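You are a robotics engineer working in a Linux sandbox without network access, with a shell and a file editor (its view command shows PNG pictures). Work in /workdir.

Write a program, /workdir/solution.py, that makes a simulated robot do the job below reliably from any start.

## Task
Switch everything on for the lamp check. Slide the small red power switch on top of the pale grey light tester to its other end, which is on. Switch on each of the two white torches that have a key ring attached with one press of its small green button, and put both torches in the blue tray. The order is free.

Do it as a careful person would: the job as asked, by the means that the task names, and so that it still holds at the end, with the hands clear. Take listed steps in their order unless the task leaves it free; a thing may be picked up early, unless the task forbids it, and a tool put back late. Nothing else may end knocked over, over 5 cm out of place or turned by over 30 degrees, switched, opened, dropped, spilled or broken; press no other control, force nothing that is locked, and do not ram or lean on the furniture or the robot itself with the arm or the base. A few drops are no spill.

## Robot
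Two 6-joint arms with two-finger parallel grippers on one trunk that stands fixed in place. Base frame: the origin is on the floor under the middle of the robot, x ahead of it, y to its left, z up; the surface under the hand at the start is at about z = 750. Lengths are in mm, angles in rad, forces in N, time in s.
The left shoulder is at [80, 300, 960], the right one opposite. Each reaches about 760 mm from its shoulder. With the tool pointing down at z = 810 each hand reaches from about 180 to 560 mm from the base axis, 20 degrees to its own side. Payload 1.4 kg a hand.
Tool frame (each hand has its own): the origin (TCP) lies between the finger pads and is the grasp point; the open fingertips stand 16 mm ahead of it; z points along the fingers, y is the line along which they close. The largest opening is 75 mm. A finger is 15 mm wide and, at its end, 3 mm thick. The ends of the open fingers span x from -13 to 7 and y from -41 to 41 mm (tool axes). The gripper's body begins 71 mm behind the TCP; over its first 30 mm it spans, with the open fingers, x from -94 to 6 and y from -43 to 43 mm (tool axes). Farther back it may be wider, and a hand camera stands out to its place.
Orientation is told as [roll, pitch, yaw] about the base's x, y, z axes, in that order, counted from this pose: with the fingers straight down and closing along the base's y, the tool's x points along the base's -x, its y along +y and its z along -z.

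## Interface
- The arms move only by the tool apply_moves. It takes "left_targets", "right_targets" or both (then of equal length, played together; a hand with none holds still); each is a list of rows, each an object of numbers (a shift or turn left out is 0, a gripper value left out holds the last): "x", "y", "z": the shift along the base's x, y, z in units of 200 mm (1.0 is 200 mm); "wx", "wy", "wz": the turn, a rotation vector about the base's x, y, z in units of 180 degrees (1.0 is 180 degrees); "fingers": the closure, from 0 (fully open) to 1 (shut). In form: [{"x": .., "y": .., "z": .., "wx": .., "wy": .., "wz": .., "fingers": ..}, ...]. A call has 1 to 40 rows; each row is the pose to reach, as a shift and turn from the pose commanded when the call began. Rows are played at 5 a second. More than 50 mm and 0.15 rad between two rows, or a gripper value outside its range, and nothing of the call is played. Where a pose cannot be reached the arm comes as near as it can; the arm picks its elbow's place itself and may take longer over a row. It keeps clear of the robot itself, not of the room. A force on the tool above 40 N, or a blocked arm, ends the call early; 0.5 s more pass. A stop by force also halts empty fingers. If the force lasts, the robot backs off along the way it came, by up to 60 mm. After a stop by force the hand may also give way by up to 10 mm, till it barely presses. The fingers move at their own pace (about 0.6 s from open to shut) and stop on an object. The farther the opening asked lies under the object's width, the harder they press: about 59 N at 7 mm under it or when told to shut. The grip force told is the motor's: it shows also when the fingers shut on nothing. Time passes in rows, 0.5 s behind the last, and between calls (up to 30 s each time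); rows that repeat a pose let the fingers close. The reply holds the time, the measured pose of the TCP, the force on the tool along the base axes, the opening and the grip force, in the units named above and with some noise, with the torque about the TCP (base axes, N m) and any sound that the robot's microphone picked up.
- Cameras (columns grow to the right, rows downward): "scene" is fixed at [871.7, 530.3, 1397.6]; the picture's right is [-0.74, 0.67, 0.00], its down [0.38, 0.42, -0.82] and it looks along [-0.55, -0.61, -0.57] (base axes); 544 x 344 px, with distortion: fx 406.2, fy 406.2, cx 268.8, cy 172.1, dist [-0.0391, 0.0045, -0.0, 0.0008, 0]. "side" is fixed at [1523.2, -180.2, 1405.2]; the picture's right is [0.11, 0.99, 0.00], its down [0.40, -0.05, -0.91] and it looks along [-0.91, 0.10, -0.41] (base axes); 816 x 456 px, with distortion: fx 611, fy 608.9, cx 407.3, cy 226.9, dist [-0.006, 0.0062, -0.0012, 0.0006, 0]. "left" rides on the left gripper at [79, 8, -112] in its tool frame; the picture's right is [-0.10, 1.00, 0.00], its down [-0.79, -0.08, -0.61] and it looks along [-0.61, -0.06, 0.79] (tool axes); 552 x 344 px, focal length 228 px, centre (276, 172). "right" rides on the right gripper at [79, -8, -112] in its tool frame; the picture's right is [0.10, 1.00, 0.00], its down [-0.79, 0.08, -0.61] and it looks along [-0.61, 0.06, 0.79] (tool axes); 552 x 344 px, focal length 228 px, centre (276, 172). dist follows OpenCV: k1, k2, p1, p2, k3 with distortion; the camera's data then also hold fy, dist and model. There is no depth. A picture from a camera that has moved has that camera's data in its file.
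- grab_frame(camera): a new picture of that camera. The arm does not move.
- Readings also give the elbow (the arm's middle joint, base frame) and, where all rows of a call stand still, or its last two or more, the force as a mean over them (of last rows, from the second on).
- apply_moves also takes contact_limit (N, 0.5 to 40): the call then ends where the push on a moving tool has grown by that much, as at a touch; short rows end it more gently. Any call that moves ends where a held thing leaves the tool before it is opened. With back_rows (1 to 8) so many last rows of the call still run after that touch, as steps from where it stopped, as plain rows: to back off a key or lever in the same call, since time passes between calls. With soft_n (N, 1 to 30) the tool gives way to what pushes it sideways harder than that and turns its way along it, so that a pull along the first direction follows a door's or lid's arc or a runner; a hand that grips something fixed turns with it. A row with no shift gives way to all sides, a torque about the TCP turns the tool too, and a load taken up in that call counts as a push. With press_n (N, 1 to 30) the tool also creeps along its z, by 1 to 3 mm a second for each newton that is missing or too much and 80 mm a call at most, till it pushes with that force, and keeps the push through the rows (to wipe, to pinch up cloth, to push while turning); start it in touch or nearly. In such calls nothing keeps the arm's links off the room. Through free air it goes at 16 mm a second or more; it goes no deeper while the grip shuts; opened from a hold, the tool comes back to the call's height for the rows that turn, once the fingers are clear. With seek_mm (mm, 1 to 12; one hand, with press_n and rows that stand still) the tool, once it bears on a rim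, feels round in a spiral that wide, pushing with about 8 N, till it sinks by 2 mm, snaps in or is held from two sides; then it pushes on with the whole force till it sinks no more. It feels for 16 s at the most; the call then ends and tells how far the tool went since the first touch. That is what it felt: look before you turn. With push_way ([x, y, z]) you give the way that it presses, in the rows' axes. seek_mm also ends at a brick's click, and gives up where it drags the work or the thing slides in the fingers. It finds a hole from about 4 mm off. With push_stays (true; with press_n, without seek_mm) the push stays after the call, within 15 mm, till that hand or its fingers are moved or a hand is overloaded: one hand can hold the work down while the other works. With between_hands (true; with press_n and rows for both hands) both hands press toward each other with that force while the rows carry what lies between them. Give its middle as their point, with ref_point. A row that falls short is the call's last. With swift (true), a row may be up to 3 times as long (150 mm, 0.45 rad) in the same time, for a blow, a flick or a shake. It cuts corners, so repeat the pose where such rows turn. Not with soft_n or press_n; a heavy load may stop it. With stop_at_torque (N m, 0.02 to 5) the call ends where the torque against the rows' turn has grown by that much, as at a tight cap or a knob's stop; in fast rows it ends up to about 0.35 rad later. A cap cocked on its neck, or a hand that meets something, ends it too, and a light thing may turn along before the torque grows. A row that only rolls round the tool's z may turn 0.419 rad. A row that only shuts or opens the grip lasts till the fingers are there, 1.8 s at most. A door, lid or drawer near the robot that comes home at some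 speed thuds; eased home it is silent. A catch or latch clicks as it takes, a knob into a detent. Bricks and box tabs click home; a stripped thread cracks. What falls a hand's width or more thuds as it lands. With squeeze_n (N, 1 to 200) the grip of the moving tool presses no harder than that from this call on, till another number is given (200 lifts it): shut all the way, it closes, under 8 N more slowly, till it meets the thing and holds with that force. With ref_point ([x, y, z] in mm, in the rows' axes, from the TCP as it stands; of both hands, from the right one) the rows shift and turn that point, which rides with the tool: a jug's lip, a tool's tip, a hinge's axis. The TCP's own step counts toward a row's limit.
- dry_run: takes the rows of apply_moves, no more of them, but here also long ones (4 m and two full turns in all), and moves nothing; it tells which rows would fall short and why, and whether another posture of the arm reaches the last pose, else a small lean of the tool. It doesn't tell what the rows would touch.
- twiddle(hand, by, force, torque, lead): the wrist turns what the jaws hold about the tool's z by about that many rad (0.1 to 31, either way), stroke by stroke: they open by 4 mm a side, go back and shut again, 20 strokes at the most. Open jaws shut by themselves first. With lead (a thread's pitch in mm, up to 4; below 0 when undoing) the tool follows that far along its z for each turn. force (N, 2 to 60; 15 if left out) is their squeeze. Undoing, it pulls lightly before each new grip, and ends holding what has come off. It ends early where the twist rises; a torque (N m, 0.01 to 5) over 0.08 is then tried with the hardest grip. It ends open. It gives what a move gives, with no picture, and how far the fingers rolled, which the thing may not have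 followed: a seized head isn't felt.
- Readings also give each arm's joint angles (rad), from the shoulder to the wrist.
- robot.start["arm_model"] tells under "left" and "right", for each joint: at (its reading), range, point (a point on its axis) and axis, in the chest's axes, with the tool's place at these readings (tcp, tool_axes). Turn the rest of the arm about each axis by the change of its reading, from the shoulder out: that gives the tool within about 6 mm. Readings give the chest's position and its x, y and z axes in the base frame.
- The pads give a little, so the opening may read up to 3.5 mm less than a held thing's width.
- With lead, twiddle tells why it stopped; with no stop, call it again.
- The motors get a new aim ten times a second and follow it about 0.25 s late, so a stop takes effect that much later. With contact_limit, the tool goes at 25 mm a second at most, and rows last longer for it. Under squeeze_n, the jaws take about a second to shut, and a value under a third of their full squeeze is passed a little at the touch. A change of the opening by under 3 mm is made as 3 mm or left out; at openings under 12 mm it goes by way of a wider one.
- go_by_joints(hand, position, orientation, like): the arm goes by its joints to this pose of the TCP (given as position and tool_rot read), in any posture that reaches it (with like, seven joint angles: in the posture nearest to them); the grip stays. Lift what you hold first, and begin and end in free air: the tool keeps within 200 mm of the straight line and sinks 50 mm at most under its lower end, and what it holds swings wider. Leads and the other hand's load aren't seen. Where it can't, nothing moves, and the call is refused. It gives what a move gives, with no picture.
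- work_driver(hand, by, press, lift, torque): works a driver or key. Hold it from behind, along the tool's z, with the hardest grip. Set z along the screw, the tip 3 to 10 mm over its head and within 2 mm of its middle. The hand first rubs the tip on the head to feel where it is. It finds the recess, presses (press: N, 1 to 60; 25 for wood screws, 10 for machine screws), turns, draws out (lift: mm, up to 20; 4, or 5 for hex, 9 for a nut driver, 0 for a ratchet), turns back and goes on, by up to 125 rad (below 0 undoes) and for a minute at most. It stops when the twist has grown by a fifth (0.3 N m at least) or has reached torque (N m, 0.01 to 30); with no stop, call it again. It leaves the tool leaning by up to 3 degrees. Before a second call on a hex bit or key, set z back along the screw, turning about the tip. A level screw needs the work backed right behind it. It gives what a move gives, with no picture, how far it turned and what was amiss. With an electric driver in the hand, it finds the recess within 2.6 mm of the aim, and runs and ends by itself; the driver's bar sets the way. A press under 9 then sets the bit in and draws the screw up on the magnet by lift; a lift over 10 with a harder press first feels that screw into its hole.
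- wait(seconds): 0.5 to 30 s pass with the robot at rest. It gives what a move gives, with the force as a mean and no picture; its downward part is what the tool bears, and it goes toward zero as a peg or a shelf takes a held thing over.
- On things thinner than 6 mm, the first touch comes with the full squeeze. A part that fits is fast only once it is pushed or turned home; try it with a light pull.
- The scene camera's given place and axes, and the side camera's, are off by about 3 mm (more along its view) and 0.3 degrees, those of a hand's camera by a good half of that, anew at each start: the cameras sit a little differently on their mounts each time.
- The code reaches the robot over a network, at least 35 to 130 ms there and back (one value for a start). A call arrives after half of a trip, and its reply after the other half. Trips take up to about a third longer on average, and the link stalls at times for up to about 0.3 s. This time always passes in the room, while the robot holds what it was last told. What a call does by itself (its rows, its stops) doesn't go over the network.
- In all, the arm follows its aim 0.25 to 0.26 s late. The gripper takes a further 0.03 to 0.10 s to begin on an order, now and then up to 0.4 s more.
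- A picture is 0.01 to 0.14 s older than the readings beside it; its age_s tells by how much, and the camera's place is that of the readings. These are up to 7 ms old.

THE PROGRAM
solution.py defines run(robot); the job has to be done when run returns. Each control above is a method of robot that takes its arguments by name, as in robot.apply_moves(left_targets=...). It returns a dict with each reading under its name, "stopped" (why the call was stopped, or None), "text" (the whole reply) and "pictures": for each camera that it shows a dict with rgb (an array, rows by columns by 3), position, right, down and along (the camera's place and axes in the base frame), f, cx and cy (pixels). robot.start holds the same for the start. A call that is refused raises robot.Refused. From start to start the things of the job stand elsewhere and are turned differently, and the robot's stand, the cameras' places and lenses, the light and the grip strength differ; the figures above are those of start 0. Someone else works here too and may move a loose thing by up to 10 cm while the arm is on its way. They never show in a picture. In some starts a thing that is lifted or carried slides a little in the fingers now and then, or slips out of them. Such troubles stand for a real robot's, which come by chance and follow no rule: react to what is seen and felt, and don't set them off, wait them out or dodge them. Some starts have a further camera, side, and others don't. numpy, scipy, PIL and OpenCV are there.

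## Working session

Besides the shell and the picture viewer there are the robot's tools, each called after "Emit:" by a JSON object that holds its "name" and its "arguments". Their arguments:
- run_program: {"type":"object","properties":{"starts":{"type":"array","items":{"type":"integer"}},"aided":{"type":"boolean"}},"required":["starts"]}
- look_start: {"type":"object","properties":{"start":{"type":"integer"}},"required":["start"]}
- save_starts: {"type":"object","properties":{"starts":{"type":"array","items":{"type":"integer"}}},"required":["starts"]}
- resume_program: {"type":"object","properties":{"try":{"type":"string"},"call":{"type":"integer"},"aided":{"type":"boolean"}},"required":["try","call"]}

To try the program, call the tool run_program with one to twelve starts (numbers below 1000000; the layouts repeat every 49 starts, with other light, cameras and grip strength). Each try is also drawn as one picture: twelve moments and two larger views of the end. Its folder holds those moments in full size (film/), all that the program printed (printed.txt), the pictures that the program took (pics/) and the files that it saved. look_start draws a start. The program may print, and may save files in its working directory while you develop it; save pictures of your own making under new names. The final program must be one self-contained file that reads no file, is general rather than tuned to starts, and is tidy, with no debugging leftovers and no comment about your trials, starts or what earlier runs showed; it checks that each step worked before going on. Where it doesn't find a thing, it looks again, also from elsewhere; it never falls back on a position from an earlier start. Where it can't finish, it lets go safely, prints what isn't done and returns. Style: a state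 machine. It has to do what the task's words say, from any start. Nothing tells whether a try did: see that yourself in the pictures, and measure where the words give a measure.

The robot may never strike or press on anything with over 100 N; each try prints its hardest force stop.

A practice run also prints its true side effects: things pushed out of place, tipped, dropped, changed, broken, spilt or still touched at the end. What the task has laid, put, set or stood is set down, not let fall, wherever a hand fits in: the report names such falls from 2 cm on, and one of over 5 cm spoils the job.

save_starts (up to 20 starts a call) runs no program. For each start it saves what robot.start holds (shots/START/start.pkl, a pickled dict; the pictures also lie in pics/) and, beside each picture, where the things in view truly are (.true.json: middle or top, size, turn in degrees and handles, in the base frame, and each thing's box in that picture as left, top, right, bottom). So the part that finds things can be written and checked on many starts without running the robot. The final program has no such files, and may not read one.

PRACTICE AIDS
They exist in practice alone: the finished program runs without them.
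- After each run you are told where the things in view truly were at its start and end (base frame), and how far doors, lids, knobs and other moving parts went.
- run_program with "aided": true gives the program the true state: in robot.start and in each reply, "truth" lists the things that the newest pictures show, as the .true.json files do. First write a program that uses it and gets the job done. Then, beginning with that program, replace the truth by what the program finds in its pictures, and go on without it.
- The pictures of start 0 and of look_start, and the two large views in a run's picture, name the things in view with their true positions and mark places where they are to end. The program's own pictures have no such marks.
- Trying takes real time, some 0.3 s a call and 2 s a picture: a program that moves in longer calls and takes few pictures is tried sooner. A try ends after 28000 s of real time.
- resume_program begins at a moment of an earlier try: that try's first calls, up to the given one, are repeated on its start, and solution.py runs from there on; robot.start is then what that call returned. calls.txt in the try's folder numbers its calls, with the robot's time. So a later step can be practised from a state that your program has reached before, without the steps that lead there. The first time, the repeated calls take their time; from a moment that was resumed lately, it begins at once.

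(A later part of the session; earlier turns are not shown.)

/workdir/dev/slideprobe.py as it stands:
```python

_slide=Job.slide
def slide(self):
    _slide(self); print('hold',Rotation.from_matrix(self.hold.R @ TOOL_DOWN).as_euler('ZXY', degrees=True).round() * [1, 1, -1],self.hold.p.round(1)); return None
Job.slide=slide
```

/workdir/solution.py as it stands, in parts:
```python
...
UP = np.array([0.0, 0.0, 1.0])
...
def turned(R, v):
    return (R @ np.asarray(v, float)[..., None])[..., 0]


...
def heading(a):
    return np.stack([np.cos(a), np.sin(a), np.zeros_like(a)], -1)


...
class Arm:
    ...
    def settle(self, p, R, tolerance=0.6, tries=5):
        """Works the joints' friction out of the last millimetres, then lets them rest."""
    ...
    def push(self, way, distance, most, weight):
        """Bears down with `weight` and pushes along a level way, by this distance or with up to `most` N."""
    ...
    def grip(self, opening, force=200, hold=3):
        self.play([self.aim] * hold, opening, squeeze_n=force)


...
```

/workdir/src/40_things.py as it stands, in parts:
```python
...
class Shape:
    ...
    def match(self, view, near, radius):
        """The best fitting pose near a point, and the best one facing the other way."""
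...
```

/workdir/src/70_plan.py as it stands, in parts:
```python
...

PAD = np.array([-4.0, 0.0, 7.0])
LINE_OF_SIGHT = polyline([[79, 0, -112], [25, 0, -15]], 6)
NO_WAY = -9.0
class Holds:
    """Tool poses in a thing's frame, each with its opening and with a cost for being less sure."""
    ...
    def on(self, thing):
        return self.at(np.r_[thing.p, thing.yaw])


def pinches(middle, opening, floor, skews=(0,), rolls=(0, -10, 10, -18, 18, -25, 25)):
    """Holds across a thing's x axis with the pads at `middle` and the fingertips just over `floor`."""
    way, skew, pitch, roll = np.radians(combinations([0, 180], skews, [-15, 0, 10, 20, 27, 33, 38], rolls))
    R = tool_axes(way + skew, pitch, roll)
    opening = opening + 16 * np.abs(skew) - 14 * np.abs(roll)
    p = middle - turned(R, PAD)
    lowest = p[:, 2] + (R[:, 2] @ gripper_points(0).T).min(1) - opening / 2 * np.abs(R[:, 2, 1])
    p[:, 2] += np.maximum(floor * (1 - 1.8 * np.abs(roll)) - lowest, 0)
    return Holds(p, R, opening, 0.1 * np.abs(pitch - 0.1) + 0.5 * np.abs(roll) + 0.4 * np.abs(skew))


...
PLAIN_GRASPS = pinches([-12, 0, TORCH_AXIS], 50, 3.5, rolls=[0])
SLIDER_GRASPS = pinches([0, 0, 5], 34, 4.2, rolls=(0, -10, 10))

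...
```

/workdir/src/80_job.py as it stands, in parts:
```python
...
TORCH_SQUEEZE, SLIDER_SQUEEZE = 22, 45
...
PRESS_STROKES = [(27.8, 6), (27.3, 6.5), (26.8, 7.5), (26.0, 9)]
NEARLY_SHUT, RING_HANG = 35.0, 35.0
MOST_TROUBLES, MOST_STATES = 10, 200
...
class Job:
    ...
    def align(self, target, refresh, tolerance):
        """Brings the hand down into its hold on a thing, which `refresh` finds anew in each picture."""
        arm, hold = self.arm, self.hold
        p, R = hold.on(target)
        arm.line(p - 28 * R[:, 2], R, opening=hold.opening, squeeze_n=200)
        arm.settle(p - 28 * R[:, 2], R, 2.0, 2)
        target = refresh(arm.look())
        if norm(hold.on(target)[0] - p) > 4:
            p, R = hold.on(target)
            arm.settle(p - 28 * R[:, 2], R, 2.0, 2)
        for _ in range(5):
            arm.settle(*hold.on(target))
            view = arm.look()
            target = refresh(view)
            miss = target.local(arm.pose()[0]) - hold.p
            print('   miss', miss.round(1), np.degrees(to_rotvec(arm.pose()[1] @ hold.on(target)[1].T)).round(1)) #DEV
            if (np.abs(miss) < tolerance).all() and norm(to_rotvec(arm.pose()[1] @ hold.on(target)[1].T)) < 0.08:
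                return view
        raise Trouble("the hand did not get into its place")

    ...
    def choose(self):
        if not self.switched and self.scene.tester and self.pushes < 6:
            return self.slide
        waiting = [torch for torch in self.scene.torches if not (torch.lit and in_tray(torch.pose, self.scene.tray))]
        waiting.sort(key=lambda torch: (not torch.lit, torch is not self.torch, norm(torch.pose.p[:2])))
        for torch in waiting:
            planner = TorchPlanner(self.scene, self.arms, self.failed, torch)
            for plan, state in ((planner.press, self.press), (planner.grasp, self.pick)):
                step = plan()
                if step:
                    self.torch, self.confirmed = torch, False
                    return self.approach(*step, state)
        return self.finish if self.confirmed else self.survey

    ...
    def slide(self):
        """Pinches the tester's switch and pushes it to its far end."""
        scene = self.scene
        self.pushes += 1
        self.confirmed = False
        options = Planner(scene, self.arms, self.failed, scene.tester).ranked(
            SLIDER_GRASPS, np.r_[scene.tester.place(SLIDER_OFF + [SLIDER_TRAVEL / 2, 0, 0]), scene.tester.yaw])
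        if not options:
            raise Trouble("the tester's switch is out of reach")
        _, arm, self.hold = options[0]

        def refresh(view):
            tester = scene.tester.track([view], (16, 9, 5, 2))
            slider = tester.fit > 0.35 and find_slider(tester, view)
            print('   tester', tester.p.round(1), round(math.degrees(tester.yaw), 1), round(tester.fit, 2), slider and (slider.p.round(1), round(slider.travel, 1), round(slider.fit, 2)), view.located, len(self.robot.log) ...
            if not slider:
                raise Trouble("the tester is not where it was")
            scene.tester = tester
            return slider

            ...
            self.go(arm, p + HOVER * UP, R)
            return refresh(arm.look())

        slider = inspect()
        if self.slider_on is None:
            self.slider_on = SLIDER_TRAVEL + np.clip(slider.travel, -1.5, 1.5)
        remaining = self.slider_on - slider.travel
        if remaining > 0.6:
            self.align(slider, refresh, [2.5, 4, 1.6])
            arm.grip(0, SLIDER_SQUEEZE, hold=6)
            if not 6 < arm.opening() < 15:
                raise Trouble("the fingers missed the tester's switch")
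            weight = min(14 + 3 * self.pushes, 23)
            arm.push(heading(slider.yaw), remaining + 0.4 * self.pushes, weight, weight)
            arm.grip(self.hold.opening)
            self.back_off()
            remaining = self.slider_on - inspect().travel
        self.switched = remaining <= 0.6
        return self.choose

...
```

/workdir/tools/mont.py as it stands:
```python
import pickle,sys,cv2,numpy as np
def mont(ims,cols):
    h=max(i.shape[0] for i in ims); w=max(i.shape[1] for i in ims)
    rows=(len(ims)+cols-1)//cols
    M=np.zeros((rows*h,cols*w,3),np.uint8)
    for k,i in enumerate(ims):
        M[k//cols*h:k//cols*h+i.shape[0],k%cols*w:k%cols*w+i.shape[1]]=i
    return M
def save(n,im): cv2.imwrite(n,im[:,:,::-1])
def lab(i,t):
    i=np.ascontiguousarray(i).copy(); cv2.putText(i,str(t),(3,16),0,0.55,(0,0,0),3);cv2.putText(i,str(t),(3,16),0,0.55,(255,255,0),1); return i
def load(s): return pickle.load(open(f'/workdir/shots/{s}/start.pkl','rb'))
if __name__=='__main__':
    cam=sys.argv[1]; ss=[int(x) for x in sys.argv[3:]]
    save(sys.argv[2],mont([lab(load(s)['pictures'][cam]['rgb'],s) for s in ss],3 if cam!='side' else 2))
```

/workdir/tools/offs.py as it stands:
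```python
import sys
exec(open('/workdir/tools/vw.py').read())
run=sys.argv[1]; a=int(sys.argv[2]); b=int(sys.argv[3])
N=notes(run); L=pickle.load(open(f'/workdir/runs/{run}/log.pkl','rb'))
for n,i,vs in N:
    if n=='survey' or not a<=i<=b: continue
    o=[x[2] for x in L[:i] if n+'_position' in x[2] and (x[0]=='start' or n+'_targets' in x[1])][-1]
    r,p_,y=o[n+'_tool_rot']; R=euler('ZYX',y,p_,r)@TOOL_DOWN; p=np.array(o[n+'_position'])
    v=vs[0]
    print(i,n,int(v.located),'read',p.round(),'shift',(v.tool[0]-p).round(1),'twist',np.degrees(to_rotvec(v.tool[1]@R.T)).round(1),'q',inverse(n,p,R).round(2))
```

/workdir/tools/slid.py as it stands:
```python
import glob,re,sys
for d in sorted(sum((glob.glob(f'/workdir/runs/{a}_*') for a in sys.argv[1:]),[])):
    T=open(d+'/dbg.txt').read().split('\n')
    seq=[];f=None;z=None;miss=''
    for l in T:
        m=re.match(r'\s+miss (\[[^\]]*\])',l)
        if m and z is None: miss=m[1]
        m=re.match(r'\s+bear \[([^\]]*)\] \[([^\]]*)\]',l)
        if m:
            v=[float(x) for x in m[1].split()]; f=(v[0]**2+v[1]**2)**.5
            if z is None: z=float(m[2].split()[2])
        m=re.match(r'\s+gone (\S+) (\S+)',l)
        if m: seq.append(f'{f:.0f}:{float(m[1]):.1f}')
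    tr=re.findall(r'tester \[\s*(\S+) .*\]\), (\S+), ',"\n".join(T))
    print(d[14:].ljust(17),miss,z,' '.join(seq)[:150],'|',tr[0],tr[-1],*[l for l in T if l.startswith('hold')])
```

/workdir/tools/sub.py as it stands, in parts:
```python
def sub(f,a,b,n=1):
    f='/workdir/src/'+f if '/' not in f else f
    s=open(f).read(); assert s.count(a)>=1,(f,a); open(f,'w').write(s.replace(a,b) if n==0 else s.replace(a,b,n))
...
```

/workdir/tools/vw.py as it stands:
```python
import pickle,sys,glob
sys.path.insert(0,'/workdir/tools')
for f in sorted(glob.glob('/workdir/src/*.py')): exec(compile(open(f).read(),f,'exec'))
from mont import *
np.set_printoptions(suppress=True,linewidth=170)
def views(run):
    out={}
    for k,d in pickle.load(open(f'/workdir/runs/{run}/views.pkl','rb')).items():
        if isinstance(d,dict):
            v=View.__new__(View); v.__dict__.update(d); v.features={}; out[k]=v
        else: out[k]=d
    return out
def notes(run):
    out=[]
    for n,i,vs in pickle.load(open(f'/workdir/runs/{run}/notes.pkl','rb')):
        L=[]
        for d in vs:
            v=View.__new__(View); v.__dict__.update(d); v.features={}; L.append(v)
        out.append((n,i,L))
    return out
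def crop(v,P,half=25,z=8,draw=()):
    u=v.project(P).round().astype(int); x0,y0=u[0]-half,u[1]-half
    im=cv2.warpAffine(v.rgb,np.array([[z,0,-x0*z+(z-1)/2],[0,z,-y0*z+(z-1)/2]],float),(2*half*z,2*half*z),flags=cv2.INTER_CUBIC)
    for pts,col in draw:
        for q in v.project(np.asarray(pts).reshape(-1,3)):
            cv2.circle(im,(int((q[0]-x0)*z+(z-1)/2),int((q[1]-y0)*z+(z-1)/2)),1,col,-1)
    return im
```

```bash
cd /workdir && python - <<'EOF'
import sys; sys.path.insert(0,'tools')
from sub import *
sub('70_plan.py','''PAD = np.array([-4.0, 0.0, 7.0])
''','''PAD, FINGERTIP = np.array([-4.0, 0.0, 7.0]), np.array([4.0, 0.0, 16.0])
''')
sub('70_plan.py','''def pinches(middle, opening, floor, skews=(0,), rolls=(0, -10, 10, -18, 18, -25, 25)):
    """Holds across a thing's x axis with the pads at `middle` and the fingertips just over `floor`."""''',
'''def pinches(middle, opening, floor, pad=PAD, skews=(0,), rolls=(0, -10, 10, -18, 18, -25, 25)):
    """Holds across a thing's x axis with the fingers' `pad` at `middle` and their tips no lower than `floor`."""''')
sub('70_plan.py','p = middle - turned(R, PAD)','p = middle - turned(R, pad)')
sub('70_plan.py','''SLIDER_GRASPS = pinches([0, 0, 5], 34, 4.2, rolls=(0, -10, 10))''',
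'''# Fingertips that touched the housing would brake the switch.
SLIDER_GRASPS = pinches([0, 0, 0], 34, 5.2, FINGERTIP, rolls=(0, -10, 10))''')
sub('80_job.py','''NEARLY_SHUT, RING_HANG''','''# Extra height of the pinch and weight on the tester, for the first push of its switch and for further ones.
SLIDER_PUSHES = [(0.0, 16), (0.8, 19), (0.0, 22), (1.2, 24), (-0.6, 24), (0.4, 24)]
NEARLY_SHUT, RING_HANG''')
sub('80_job.py','self.pushes < 6:','self.pushes < len(SLIDER_PUSHES):')
sub('80_job.py','''        scene = self.scene
        self.pushes += 1
        self.confirmed = False
''','''        scene = self.scene
        height, weight = SLIDER_PUSHES[self.pushes]
        self.confirmed = False
''')
sub('80_job.py','''        _, arm, self.hold = options[0]

''','''        _, arm, hold = options[0]
        self.hold = Holds(hold.p + height * UP, hold.R, hold.opening, hold.cost)

''')
sub('80_job.py','''            self.align(slider, refresh, [2.5, 4, 1.6])
            arm.grip(0, SLIDER_SQUEEZE, hold=6)
''','''            self.align(slider, refresh, [2.0, 4, 1.0])
            self.pushes += 1
            arm.grip(0, SLIDER_SQUEEZE, hold=6)
''')
sub('80_job.py','''            weight = min(14 + 3 * self.pushes, 23)
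            arm.push(heading(slider.yaw), remaining + 0.4 * self.pushes, weight, weight)
''','''            # The tester stands loose: it stays put as long as the push is well under the weight on it.
            arm.push(heading(slider.yaw), remaining + 0.4, 0.7 * weight, weight)
''')
sub('80_job.py','        for _ in range(5):\n            arm.settle(*hold.on(target))','        for _ in range(7):\n            arm.settle(*hold.on(target))')
EOF
cat src/*.py dev/slideprobe.py dev/main.py > solution.py && python -c "exec(open('solution.py').read())"
grep -v cand runs/024_start930026/dbg.txt | grep -B9 -A4 Trouble | cut -c1-170; echo; grep -v cand runs/024_start940027/dbg.txt | grep -B9 -A3 "Trouble: the left" | cut -c1-170
```

```text
   sight [458.2 136.8 750. ] 94.2 fit 1.0 contrast 0.78 ring 0.9 slot 0.25 glow 1.2 True 52
   sight [458.2 136.8 750. ] 94.1 fit 0.99 contrast 0.7 ring 0.96 slot 0.22 glow 1.36 True 59
   miss [0.1 0.4 0.2] [0.1 0.1 0. ]
   gripped 31.0 18.2
   gauge [0.1 0.1 0. ] 0.2 0.99 True 61
[107] carry
   to [400. 100. 750.] 60 0.28
   DROP at [421.  96. 781.]
   >> 64 apply_moves ['stopped in row 2 (left hand): the held thing left the tool; the commanded pose is now the measured one']
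Trouble: the left arm was stopped: stopped in row 2 (left hand): the held thing left the tool; the commanded pose is now the measured one
[114] recover
[119] survey
    [(array([539.5, 301.3, 750. ]), -1.6), (array([ 559.2, -133.9,  750. ]), -30.0), (array([423.8,  98.3, 750. ]), 78.4), (array([605.7, 153.1, 750. ]), 113.9)] [False, 
[144] choose
--
   miss [ 0.6  8.1 -8.1] [-0.7  0.5  0.3]
   sight [401.3  51.8 750. ] 136.5 fit 0.9 contrast 0.76 ring 1.0 slot 0.26 glow 1.47 True 228
   miss [-0.2  4.9 -8.2] [-0.7  0.   0. ]
   sight [401.4  51.9 750. ] 136.4 fit 0.95 contrast 0.79 ring 0.99 slot 0.26 glow 1.43 True 235
   miss [ 0.8  2.  -4.5] [-0.3 -0.1  0.2]
   sight [401.3  51.9 750. ] 136.4 fit 0.98 contrast 0.78 ring 1.0 slot 0.25 glow 1.47 True 242
   miss [ 0.5  2.7 -6.1] [-0.3 -0.3  0. ]
   sight [401.3  51.9 750. ] 136.4 fit 0.97 contrast 0.77 ring 0.96 slot 0.27 glow 1.47 True 249
   miss [ 0.6  4.  -8.1] [-0.5  0.   0.2]
Trouble: the hand did not get into its place
[392] recover
[395] survey
    [(array([539.2, 300.4, 750. ]), -0.8), (array([ 551.9, -129.4,  750. ]), -30.4), (array([401.6,  51.9, 750. ]), 136.4), (array([ 527.5, -116.4,  754. ]), 58.1)] [Fals
[422] choose

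   sight [627.  108.8 750. ] -0.9 fit 0.96 contrast 0.32 ring 0.93 slot 0.27 glow 1.06 True 334
   miss [ 1.3 -2.2  3. ] [-0.2 -0.4 -0.1]
   sight [627.  108.8 750. ] -0.9 fit 0.96 contrast 0.31 ring 0.5 slot 0.27 glow 1.08 True 341
   miss [ 1.6 -1.8  1.7] [-0.4 -0.4 -0.1]
   gripped 26.9 17.9
   gauge [0. 0. 0.] 0.0 0.96 True 347
[565] carry
   to [400.  50. 750.] 15 0.24
   >> 348 apply_moves ['stopped in row 4 (left hand): the held thing left the tool; the commanded pose is now the measured one']
Trouble: the left arm was stopped: stopped in row 4 (left hand): the held thing left the tool; the commanded pose is now the measured one
[567] recover
[572] survey
    [(array([543.3, 199.4, 750. ]), 0.1), (array([ 476.2, -300.5,  750. ]), 28.4), (array([624.8, 115.6, 750. ]), -14.7), (array([ 515.1, -295.5,  754. ]), 104.2)] [False
```

Emit:
{"name": "run_program", "arguments": {"starts": [9,940027,20,27,950013]}}

```text
start 9: the program ran to its end; ended at 80 s after 40 calls; force stops 0; side effects: none; picture: runs/027_start9/film.png
truly, at the start (base frame, mm): tester power slider middle [597.0, 271.0, 817.0], slid to 0.0 (shut 0.0, open 10.0); torch middle [470.0, 118.0, 762.0], turned -135.0 degrees; blue parts tray middle [487.0, -79.0, 770.0], turned -79.0 degrees; torch middle [663.0, 129.0, 762.0], turned 9.0 degrees; light tester middle [540.0, 300.0, 781.0], turned -90.0 degrees; microfibre cloth middle [448.0, -613.0, 753.0], its own corners [[556.0, -715.0, 753.0], [551.0, -511.0, 753.0], [345.0, -515.0, 753.0], [350.0, -719.0, 754.0]], 100% lying open; mating upper half middle [720.0, 188.0, 757.0], turned 41.0 degrees; index card middle [660.0, -520.0, 751.0], turned 90.0 degrees; lower shell middle [735.0, 149.0, 757.0], turned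 71.0 degrees; press ram middle [740.0, 520.0, 910.0], slid to -0.0 (shut 0.0, open 52.0); press lever middle [689.0, 562.0, 1002.0], turned to -0.0 degrees (shut 0.0, open 100.0); light module middle [734.0, 89.0, 757.0], turned -131.0 degrees; hair tie middle [817.0, -312.0, 811.0], turned 90.0 degrees; tuck box lid middle [820.0, -320.0, 804.0], turned to -0.0 degrees (shut 0.0, open 150.0); mating upper half middle [780.0, 143.0, 757.0], turned -166.0 degrees; tuck box middle [817.0, -320.0, 777.0], turned 90.0 degrees
truly, at the end (base frame, mm): tester power slider middle [607.0, 271.0, 817.0], slid to 10.0 (shut 0.0, open 10.0); torch middle [470.0, 118.0, 762.0], turned -135.0 degrees; blue parts tray middle [487.0, -79.0, 770.0], turned -79.0 degrees; torch middle [663.0, 129.0, 762.0], turned 9.0 degrees; light tester middle [540.0, 300.0, 781.0], turned -90.0 degrees; mating upper half middle [720.0, 188.0, 757.0], turned 41.0 degrees; lower shell middle [735.0, 149.0, 757.0], turned 71.0 degrees; mating upper half middle [799.0, 185.0, 755.0], turned 161.0 degrees; mating upper half middle [780.0, 143.0, 757.0], turned -166.0 degrees; light module middle [734.0, 89.0, 757.0], turned -131.0 degrees; mating upper half middle [835.0, 178.0, 775.0], turned 119.0 degrees; mating upper half middle [791.0, 113.0, 759.0], turned 112.0 degrees; light module middle [766.0, 73.0, 757.0], turned -106.0 degrees; press ram middle [740.0, 520.0, 910.0], slid to -0.0 (shut 0.0, open 52.0); mating upper half middle [823.0, 129.0, 773.0], turned 121.0 degrees; cordless screwdriver middle [869.0, 307.0, 770.0], turned -147.0 degrees
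truly, parts that move: tester power slider slides from 0 (shut) to 10 (open) mm: 0 at the start, 0 to 10 on the way, 10 at the end; press ram slides from 0 (shut) to 52 (open) mm: -0 at the start, -0 to -0 on the way, -0 at the end; press lever turns from 0 (shut) to 100 (open) degrees: -0 at the start, -0 to -0 on the way, -0 at the end; tuck box lid turns from 0 (shut) to 150 (open) degrees: -0 at the start, -0 to -0 on the way, -0 at the end
Not done: 2 of the torches not switched on; 2 of the torches not in the tray

start 940027: the program ran to its end; ended at 82 s after 44 calls; force stops 0; side effects: none; picture: runs/027_start940027/film.png
truly, at the start (base frame, mm): tester power slider middle [597.0, 171.0, 817.0], slid to 0.0 (shut 0.0, open 10.0); torch middle [529.0, 45.0, 762.0], turned -134.0 degrees; blue parts tray middle [479.0, -300.0, 770.0], turned 118.0 degrees; torch middle [627.0, 108.0, 762.0], turned -1.0 degrees; light tester middle [540.0, 200.0, 781.0], turned -90.0 degrees; press lever middle [689.0, 462.0, 1002.0], turned to -0.0 degrees (shut 0.0, open 100.0); press ram middle [740.0, 420.0, 910.0], slid to -0.0 (shut 0.0, open 52.0); screw jar middle [610.0, 610.0, 780.0], turned 90.0 degrees; steel parts dish middle [450.0, 670.0, 767.0], turned 90.0 degrees; mating upper half middle [720.0, 88.0, 757.0], turned 41.0 degrees; torch middle [690.0, 570.0, 762.0], turned 159.0 degrees; light module middle [731.0, -70.0, 755.0], turned -96.0 degrees; index card middle [660.0, -620.0, 751.0], turned 90.0 degrees; hair tie middle [817.0, -412.0, 811.0], turned 90.0 degrees; microfibre cloth middle [448.0, -713.0, 753.0], its own corners [[556.0, -815.0, 753.0], [551.0, -611.0, 753.0], [345.0, -615.0, 753.0], [350.0,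 -819.0, 754.0]], 100% lying open; light module middle [770.0, -109.0, 755.0], turned -80.0 degrees
truly, at the end (base frame, mm): tester power slider middle [607.0, 171.0, 817.0], slid to 10.0 (shut 0.0, open 10.0); torch middle [529.0, 45.0, 762.0], turned -134.0 degrees; blue parts tray middle [479.0, -300.0, 770.0], turned 118.0 degrees; torch middle [627.0, 108.0, 762.0], turned -1.0 degrees; light tester middle [540.0, 200.0, 781.0], turned -90.0 degrees; mating upper half middle [720.0, 88.0, 757.0], turned 41.0 degrees; lower shell middle [735.0, 49.0, 757.0], turned 71.0 degrees; mating upper half middle [799.0, 85.0, 755.0], turned 161.0 degrees; mating upper half middle [780.0, 43.0, 757.0], turned -166.0 degrees; light module middle [734.0, -11.0, 757.0], turned -131.0 degrees; mating upper half middle [835.0, 78.0, 775.0], turned 119.0 degrees; mating upper half middle [791.0, 13.0, 759.0], turned 112.0 degrees; press ram middle [740.0, 420.0, 910.0], slid to -0.0 (shut 0.0, open 52.0); light module middle [766.0, -27.0, 757.0], turned -106.0 degrees; mating upper half middle [823.0, 29.0, 773.0], turned 121.0 degrees; cordless screwdriver middle [869.0, 207.0, 770.0], turned -147.0 degrees
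truly, parts that move: tester power slider slides from 0 (shut) to 10 (open) mm: 0 at the start, 0 to 10 on the way, 10 at the end; press lever turns from 0 (shut) to 100 (open) degrees: -0 at the start, -0 to -0 on the way, -0 at the end; press ram slides from 0 (shut) to 52 (open) mm: -0 at the start, -0 to -0 on the way, -0 at the end; tuck box lid turns from 0 (shut) to 150 (open) degrees: -0 at the start, -0 to -0 on the way, -0 at the end
Not done: 2 of the torches not switched on; 2 of the torches not in the tray

start 20: the program ran to its end; ended at 83 s after 44 calls; force stops 0; side effects: none; picture: runs/027_start20/film.png
truly, at the start (base frame, mm): tester power slider middle [547.0, 221.0, 817.0], slid to 0.0 (shut 0.0, open 10.0); torch middle [417.0, -44.0, 762.0], turned 13.0 degrees; blue parts tray middle [377.0, -264.0, 770.0], turned -77.0 degrees; torch middle [596.0, 45.0, 762.0], turned 4.0 degrees; light tester middle [490.0, 250.0, 781.0], turned -90.0 degrees; press ram middle [690.0, 470.0, 910.0], slid to -0.0 (shut 0.0, open 52.0); press lever middle [639.0, 512.0, 1002.0], turned to -0.0 degrees (shut 0.0, open 100.0); mating upper half middle [670.0, 138.0, 757.0], turned 41.0 degrees; index card middle [610.0, -570.0, 751.0], turned 90.0 degrees; lower shell middle [685.0, 99.0, 757.0], turned 71.0 degrees; hair tie middle [767.0, -362.0, 811.0], turned 90.0 degrees; tuck box lid middle [770.0, -370.0, 804.0], turned to -0.0 degrees (shut 0.0, open 150.0); microfibre cloth middle [398.0, -663.0, 753.0], its own corners [[506.0, -765.0, 753.0], [501.0, -561.0, 753.0], [295.0, -565.0, 753.0], [300.0, -769.0, 754.0]], 100% lying open; tuck box middle [767.0, -370.0, 777.0], turned 90.0 degrees; screw jar middle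 [560.0, 660.0, 780.0], turned 90.0 degrees; light module middle [684.0, 39.0, 757.0], turned -131.0 degrees
truly, at the end (base frame, mm): tester power slider middle [557.0, 221.0, 817.0], slid to 10.0 (shut 0.0, open 10.0); torch middle [417.0, -44.0, 762.0], turned 13.0 degrees; blue parts tray middle [377.0, -264.0, 770.0], turned -77.0 degrees; torch middle [596.0, 45.0, 762.0], turned 4.0 degrees; light tester middle [490.0, 250.0, 781.0], turned -90.0 degrees; mating upper half middle [670.0, 138.0, 757.0], turned 41.0 degrees; lower shell middle [685.0, 99.0, 757.0], turned 71.0 degrees; mating upper half middle [749.0, 135.0, 755.0], turned 161.0 degrees; mating upper half middle [730.0, 93.0, 757.0], turned -166.0 degrees; light module middle [684.0, 39.0, 757.0], turned -131.0 degrees; mating upper half middle [785.0, 128.0, 775.0], turned 119.0 degrees; mating upper half middle [741.0, 63.0, 759.0], turned 112.0 degrees; light module middle [716.0, 23.0, 757.0], turned -106.0 degrees; press ram middle [690.0, 470.0, 910.0], slid to -0.0 (shut 0.0, open 52.0); mating upper half middle [773.0, 79.0, 773.0], turned 121.0 degrees; screwdriver direction slider middle [817.0, 269.0, 787.0], slid to 0.0 (shut 0.0, open 7.0)
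truly, parts that move: tester power slider slides from 0 (shut) to 10 (open) mm: 0 at the start, 0 to 10 on the way, 10 at the end; press ram slides from 0 (shut) to 52 (open) mm: -0 at the start, -0 to -0 on the way, -0 at the end; press lever turns from 0 (shut) to 100 (open) degrees: -0 at the start, -0 to -0 on the way, -0 at the end; tuck box lid turns from 0 (shut) to 150 (open) degrees: -0 at the start, -0 to -0 on the way, -0 at the end; screwdriver direction slider slides from 0 (shut) to 7 (open) mm: 0 at the start, 0 to 0 on the way, 0 at the end
Not done: 2 of the torches not switched on; 2 of the torches not in the tray

start 27: the program ran to its end; ended at 75 s after 40 calls; force stops 0; side effects: none; picture: runs/027_start27/film.png
truly, at the start (base frame, mm): tester power slider middle [372.0, 260.0, 817.0], slid to 0.0 (shut 0.0, open 10.0); torch middle [337.0, 80.0, 762.0], turned -146.0 degrees; blue parts tray middle [588.0, -218.0, 770.0], turned -68.0 degrees; torch middle [433.0, 201.0, 762.0], turned 59.0 degrees; light tester middle [311.0, 240.0, 781.0], turned -45.0 degrees; mating upper half middle [518.0, 288.0, 757.0], turned 86.0 degrees; lower shell middle [556.0, 271.0, 757.0], turned 116.0 degrees; mating upper half middle [576.0, 342.0, 755.0], turned -154.0 degrees; mating upper half middle [592.0, 299.0, 757.0], turned -121.0 degrees; mating upper half middle [606.0, 363.0, 775.0], turned 164.0 degrees; light module middle [598.0, 228.0, 757.0], turned -86.0 degrees; screwdriver direction slider middle [529.0, 485.0, 787.0], slid to 0.0 (shut 0.0, open 7.0); cordless screwdriver middle [539.0, 478.0, 770.0], turned -102.0 degrees; mating upper half middle [621.0, 286.0, 759.0], turned 157.0 degrees; press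 ram middle [297.0, 537.0, 910.0], slid to -0.0 (shut 0.0, open 52.0); screwdriver run key middle [555.0, 479.0, 787.0], slid to -0.0 (shut 0.0, open 2.0)
truly, at the end (base frame, mm): tester power slider middle [379.0, 267.0, 817.0], slid to 10.0 (shut 0.0, open 10.0); torch middle [337.0, 80.0, 762.0], turned -146.0 degrees; blue parts tray middle [588.0, -218.0, 770.0], turned -68.0 degrees; torch middle [433.0, 201.0, 762.0], turned 59.0 degrees; light tester middle [311.0, 240.0, 781.0], turned -45.0 degrees; mating upper half middle [518.0, 288.0, 757.0], turned 86.0 degrees; lower shell middle [556.0, 271.0, 757.0], turned 116.0 degrees; mating upper half middle [576.0, 342.0, 755.0], turned -154.0 degrees; mating upper half middle [592.0, 299.0, 757.0], turned -121.0 degrees; light module middle [598.0, 228.0, 757.0], turned -86.0 degrees; mating upper half middle [606.0, 363.0, 775.0], turned 164.0 degrees; mating upper half middle [621.0, 286.0, 759.0], turned 157.0 degrees; press ram middle [297.0, 537.0, 910.0], slid to -0.0 (shut 0.0, open 52.0); mating upper half middle [632.0, 320.0, 773.0], turned 166.0 degrees; light module middle [632.0, 239.0, 757.0], turned -61.0 degrees; cordless screwdriver middle [539.0, 478.0, 770.0], turned -102.0 degrees
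truly, parts that move: tester power slider slides from 0 (shut) to 10 (open) mm: 0 at the start, 0 to 10 on the way, 10 at the end; screwdriver direction slider slides from 0 (shut) to 7 (open) mm: 0 at the start, 0 to 0 on the way, 0 at the end; press ram slides from 0 (shut) to 52 (open) mm: -0 at the start, -0 to -0 on the way, -0 at the end; screwdriver run key slides from 0 (shut) to 2 (open) mm: -0 at the start, -0 to -0 on the way, -0 at the end
Not done: 2 of the torches not switched on; 2 of the torches not in the tray

start 950013: the program ran to its end; ended at 80 s after 40 calls; force stops 0; side effects: none; picture: runs/027_start950013/film.png
truly, at the start (base frame, mm): tester power slider middle [497.0, 271.0, 817.0], slid to 0.0 (shut 0.0, open 10.0); torch middle [374.0, 215.0, 762.0], turned 58.0 degrees; blue parts tray middle [361.0, -96.0, 770.0], turned -120.0 degrees; torch middle [508.0, -9.0, 762.0], turned 126.0 degrees; light tester middle [440.0, 300.0, 781.0], turned -90.0 degrees; mating upper half middle [620.0, 188.0, 757.0], turned 41.0 degrees; index card middle [560.0, -520.0, 751.0], turned 90.0 degrees; lower shell middle [635.0, 149.0, 757.0], turned 71.0 degrees; hair tie middle [717.0, -312.0, 811.0], turned 90.0 degrees; press ram middle [640.0, 520.0, 910.0], slid to -0.0 (shut 0.0, open 52.0); tuck box lid middle [720.0, -320.0, 804.0], turned to -0.0 degrees (shut 0.0, open 150.0); tuck box middle [717.0, -320.0, 777.0], turned 90.0 degrees; microfibre cloth middle [348.0, -613.0, 753.0], its own corners [[456.0, -715.0, 753.0], [451.0, -511.0, 753.0], [245.0, -515.0, 753.0], [250.0, -719.0, 754.0]], 100% lying open; light module middle [634.0, 89.0, 757.0], turned -131.0 degrees; press lever middle [589.0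, 562.0, 1002.0], turned to -0.0 degrees (shut 0.0, open 100.0); mating upper half middle [680.0, 143.0, 757.0], turned -166.0 degrees
truly, at the end (base frame, mm): tester power slider middle [507.0, 271.0, 817.0], slid to 10.0 (shut 0.0, open 10.0); torch middle [374.0, 215.0, 762.0], turned 58.0 degrees; blue parts tray middle [361.0, -96.0, 770.0], turned -120.0 degrees; torch button middle [513.0, 2.0, 764.0], slid to -0.0 (shut 0.0, open 1.0); torch middle [508.0, -9.0, 762.0], turned 126.0 degrees; light tester middle [440.0, 300.0, 781.0], turned -90.0 degrees; mating upper half middle [620.0, 188.0, 757.0], turned 41.0 degrees; lower shell middle [635.0, 149.0, 757.0], turned 71.0 degrees; mating upper half middle [699.0, 185.0, 755.0], turned 161.0 degrees; mating upper half middle [680.0, 143.0, 757.0], turned -166.0 degrees; light module middle [634.0, 89.0, 757.0], turned -131.0 degrees; mating upper half middle [735.0, 178.0, 775.0], turned 119.0 degrees; mating upper half middle [691.0, 113.0, 759.0], turned 112.0 degrees; press ram middle [640.0, 520.0, 910.0], slid to -0.0 (shut 0.0, open 52.0); light module middle [666.0, 73.0, 757.0], turned -106.0 degrees; mating upper half middle [723.0, 129.0, 773.0], turned 121.0 degrees
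truly, parts that move: tester power slider slides from 0 (shut) to 10 (open) mm: 0 at the start, 0 to 10 on the way, 10 at the end; press ram slides from 0 (shut) to 52 (open) mm: -0 at the start, -0 to -0 on the way, -0 at the end; tuck box lid turns from 0 (shut) to 150 (open) degrees: -0 at the start, -0 to -0 on the way, -0 at the end; press lever turns from 0 (shut) to 100 (open) degrees: -0 at the start, -0 to -0 on the way, -0 at the end; screwdriver direction slider slides from 0 (shut) to 7 (open) mm: 0 at the start, 0 to 0 on the way, 0 at the end; torch button slides from 0 (shut) to 1 (open) mm: -0 at the start, -0 to -0 on the way, -0 at the end
Not done: 2 of the torches not switched on; 2 of the torches not in the tray
```

```bash
cd /workdir && python tools/slid.py 027
```

```text
027_start20       [-0.2 -1.7 -0.8] -3.2 5:2.1 5:2.3 6:4.0 6:4.7 8:11.7 8:12.8 | ('489.', '0.6') ('489.', '10.9') hold [-0.  0. 20.] [-1.7  0.  20.5]
027_start27       [-1.4 -1.2  0.2] -0.8 5:1.8 5:2.0 7:4.9 7:7.4 7:10.3 7:11.9 | ('310.7', '0.6') ('310.7', '10.7') hold [-0.  0. 10.] [ 1.2  0.  20.4]
027_start9        [-0.3 -0.9  0.8] -4.8 5:2.3 5:2.3 6:4.0 6:4.9 8:10.2 8:12.9 | ('539.2', '0.6') ('539.2', '10.7') hold [-0.  0. 27.] [-3.7  0.  20.3]
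027_start940027   [ 0.  -0.8  0.4] -4.3 5:2.9 5:3.7 6:6.7 6:9.4 6:11.4 6:13.3 | ('538.3', '1.7') ('538.4', '11.7') hold [-0.  0. 33.] [-5.4  0.  19.9]
027_start950013   [ 0.6 -0.9 -0.5] -2.4 5:10.3 5:11.4 6:12.2 | ('439.1', '0.3') ('439.3', '10.1') hold [-0.  0. 10.] [ 1.2  0.  20.4]
```

```bash
cd /workdir && python tools/offs.py 024_start930026 205 275 | cut -c1-150; grep -B3 "miss \[ 0.6  8.1" runs/024_start930026/dbg.txt | cut -c1-140; grep -h -E "plan pick|gripped" runs/01[789]_*/dbg.txt runs/02[34]_*/dbg.txt | awk '/plan/{p=$0} /gripped/{print $2, p}' | sort -n | sed -n '1,8p;$p' | cut -c1-90; grep -A40 DROP runs/024_start910041/dbg.txt | grep -E "DROP|cand|array" | head -14 | cut -c1-150
```

```text
209 right 1 read [393.  67. 843.] shift [ 10.5 -21.7  -5.3] twist [-3.6  4.1 -0.7] q [ 0.95  0.89  1.12  1.05 -0.07 -1.58]
214 right 1 read [381.  79. 804.] shift [ 10.9 -22.5  -5.1] twist [-3.6  3.9 -0.7] q [ 0.96  0.94  1.17  0.95 -0.02 -1.57]
221 right 1 read [378.  73. 771.] shift [ 10.  -21.7  -4.8] twist [-3.6  3.9 -0.6] q [ 0.96  0.97  1.24  0.85 -0.02 -1.57]
228 right 1 read [380.  76. 771.] shift [ 10.7 -22.3  -5.3] twist [-3.5  4.  -0.7] q [ 0.96  0.98  1.23  0.85 -0.03 -1.57]
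235 right 1 read [382.  79. 775.] shift [ 10.7 -22.3  -5.4] twist [-3.7  4.1 -0.6] q [ 0.96  0.98  1.22  0.86 -0.03 -1.57]
242 right 1 read [381.  78. 773.] shift [ 10.8 -22.6  -5.2] twist [-3.6  4.  -0.7] q [ 0.96  0.98  1.22  0.85 -0.03 -1.57]
249 right 1 read [381.  76. 771.] shift [ 10.3 -21.7  -5.2] twist [-3.7  4.  -0.5] q [ 0.96  0.98  1.23  0.85 -0.02 -1.57]
255 right 1 read [362. -99. 909.] shift [  2.1 -12.8  -2.6] twist [-1.8  5.5 -0.3] q [ 0.56  0.35  1.67  0.92 -0.02  0.28]
257 right 1 read [ 491. -116.  905.] shift [ 0.3 -9.6 -7.8] twist [-1.   6.  -0.1] q [ 0.41  0.57  1.39  0.77 -0.05  0.13]
259 right 1 read [ 507. -140.  904.] shift [-0.4 -9.2 -6.9] twist [-0.7  6.  -0.1] q [ 0.35  0.66  1.25  0.88 -0.04  0.02]
262 left 1 read [365. 107. 914.] shift [ 2.8 10.6 -4.1] twist [2.9 3.3 0.9] q [-0.53  0.37  1.63  0.98 -0.01 -0.25]
264 left 1 read [496. 118. 909.] shift [-0.   6.4 -6.8] twist [2.3 3.8 0.8] q [-0.39  0.61  1.3   0.84  0.   -0.11]
270 right 1 read [392.  66. 842.] shift [ 10.5 -21.7  -5.3] twist [-3.5  4.1 -0.8] q [ 0.95  0.88  1.13  1.05 -0.08 -1.57]
275 right 1 read [382.  76. 801.] shift [ 10.1 -22.3  -5.8] twist [-3.7  3.9 -0.6] q [ 0.96  0.94  1.18  0.94 -0.03 -1.58]
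[346] press
   sight [401.3  51.9 750. ] 136.5 fit 0.99 contrast 0.86 ring 1.0 slot 0.24 glow 1.18 True 214
   sight [401.2  51.9 750. ] 136.3 fit 0.95 contrast 0.76 ring 0.98 slot 0.29 glow 1.42 True 221
   miss [ 0.6  8.1 -8.1] [-0.7  0.5  0.3]
15.9    plan pick left [-0. 25. -0.] ease 0.2
26.7    plan pick left [-0. 25. -0.] ease 0.16
26.9    plan pick left [-15.  25.  33.] ease 0.3
27.5    plan pick right [180. -25.  10.] ease 0.3
27.8    plan pick right [180. -25.  27.] ease 0.29
28.1    plan pick left [ 0. 25. 38.] ease 0.3
28.1    plan pick left [-0. 25. -0.] ease 0.17
28.1    plan pick left [-0. 25. -0.] ease 0.19
31.4    plan pick right [180.   0.  38.] ease 0.19
   DROP at [ 421. -161.  859.]
      cand [550. -58. 750.] 75 0.62 1.0 True
      cand [ 400. -166.  750.] -18 0.46 0.2 True
      cand [ 398. -165.  750.] -22 0.35 0.25 True
      cand [549. -59. 750.] 74 0.62 1.0 True
      cand [ 400. -166.  750.] -18 0.47 0.25 True
      cand [549. -59. 750.] 74 0.63 1.0 True
      cand [ 399. -165.  750.] -23 0.34 0.33 True
      cand [549. -59. 750.] 74 0.65 1.0 True
      cand [ 400. -166.  750.] -18 0.47 0.23 True
    [(array([439.9, 250.9, 750. ]), -0.8), (array([ 443.7, -291.3,  750. ]), -106.1), (array([548.8, -59.3, 750. ]), 74.0)] [False]
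```

```bash
cd /workdir && python - <<'EOF'
exec(open('/workdir/tools/vw.py').read())
L=pickle.load(open('runs/024_start930026/log.pkl','rb'))
for i in range(229,242):
    n,k,o=L[i]
    if n=='apply_moves':
        r=k['right_targets'][-1]; print(i,len(k['right_targets']),np.round([200*r[a] for a in 'xyz'],1),o['right_position'])
for i in (62,63,64,65): print(i,L[i][0],L[i][2].get('right_position'))
import re,collections
C=collections.Counter()
for d in sorted(glob.glob('runs/01[789]_*')+glob.glob('runs/02[34]_*')):
    for l in open(d+'/dbg.txt'):
        m=re.match(r'\s+cand \[\s*(\S+)\s+(\S+)\s+750.\] (\S+) (\S+) (\S+) (\S+)',l)
        if m and float(m[4])<0.52 and float(m[5])<0.6 and m[6]=='True': C[(d[5:],round(float(m[1])/20)*20,round(float(m[2])/20)*20)]=max(C[(d[5:],round(float(m[1])/20)*20,round(float(m[2])/20)*20)],float(m[4]))
print([(k[0][4:],k[1],k[2],v) for k,v in C.items() if k[2]>-60 or k[1]>620])
EOF
```

```text
229 4 [ 3.9  4.5 11.4] [382.3, 76.3, 775.6]
230 3 [0.2 1.5 2.4] [384.9, 79.3, 780.4]
231 4 [-8.4 -6.5 -8.8] [377.3, 74.2, 775.3]
232 3 [ 7.1  6.2 -2.2] [383.4, 80.7, 778.2]
233 3 [ 0.2 -1.4  1.1] [383.9, 80.6, 780.2]
234 2 [-2.2 -0.8 -0.2] [381.8, 78.6, 774.9]
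236 3 [2.7 2.  8.5] [382.8, 78.2, 778.8]
237 3 [0.9 1.3 0.6] [384.5, 81.3, 782.3]
238 4 [ -4.4  -6.9 -14.9] [381.1, 77.8, 774.2]
239 3 [2.6 1.7 5.2] [383.8, 80.2, 780.8]
240 3 [-1.1 -2.  -4.3] [381.9, 77.4, 773.6]
241 2 [-2.7  0.7 -1.7] [381.3, 78.2, 773.1]
62 apply_moves [396.5, -294.1, 889.2]
63 apply_moves [396.5, -294.1, 889.3]
64 apply_moves [396.5, -294.1, 889.3]
65 apply_moves [396.3, -294.1, 889.0]
[('start49006', 600, -40, 0.33), ('start49006', 480, 120, 0.28), ('start49006', 420, 40, 0.46)]
```

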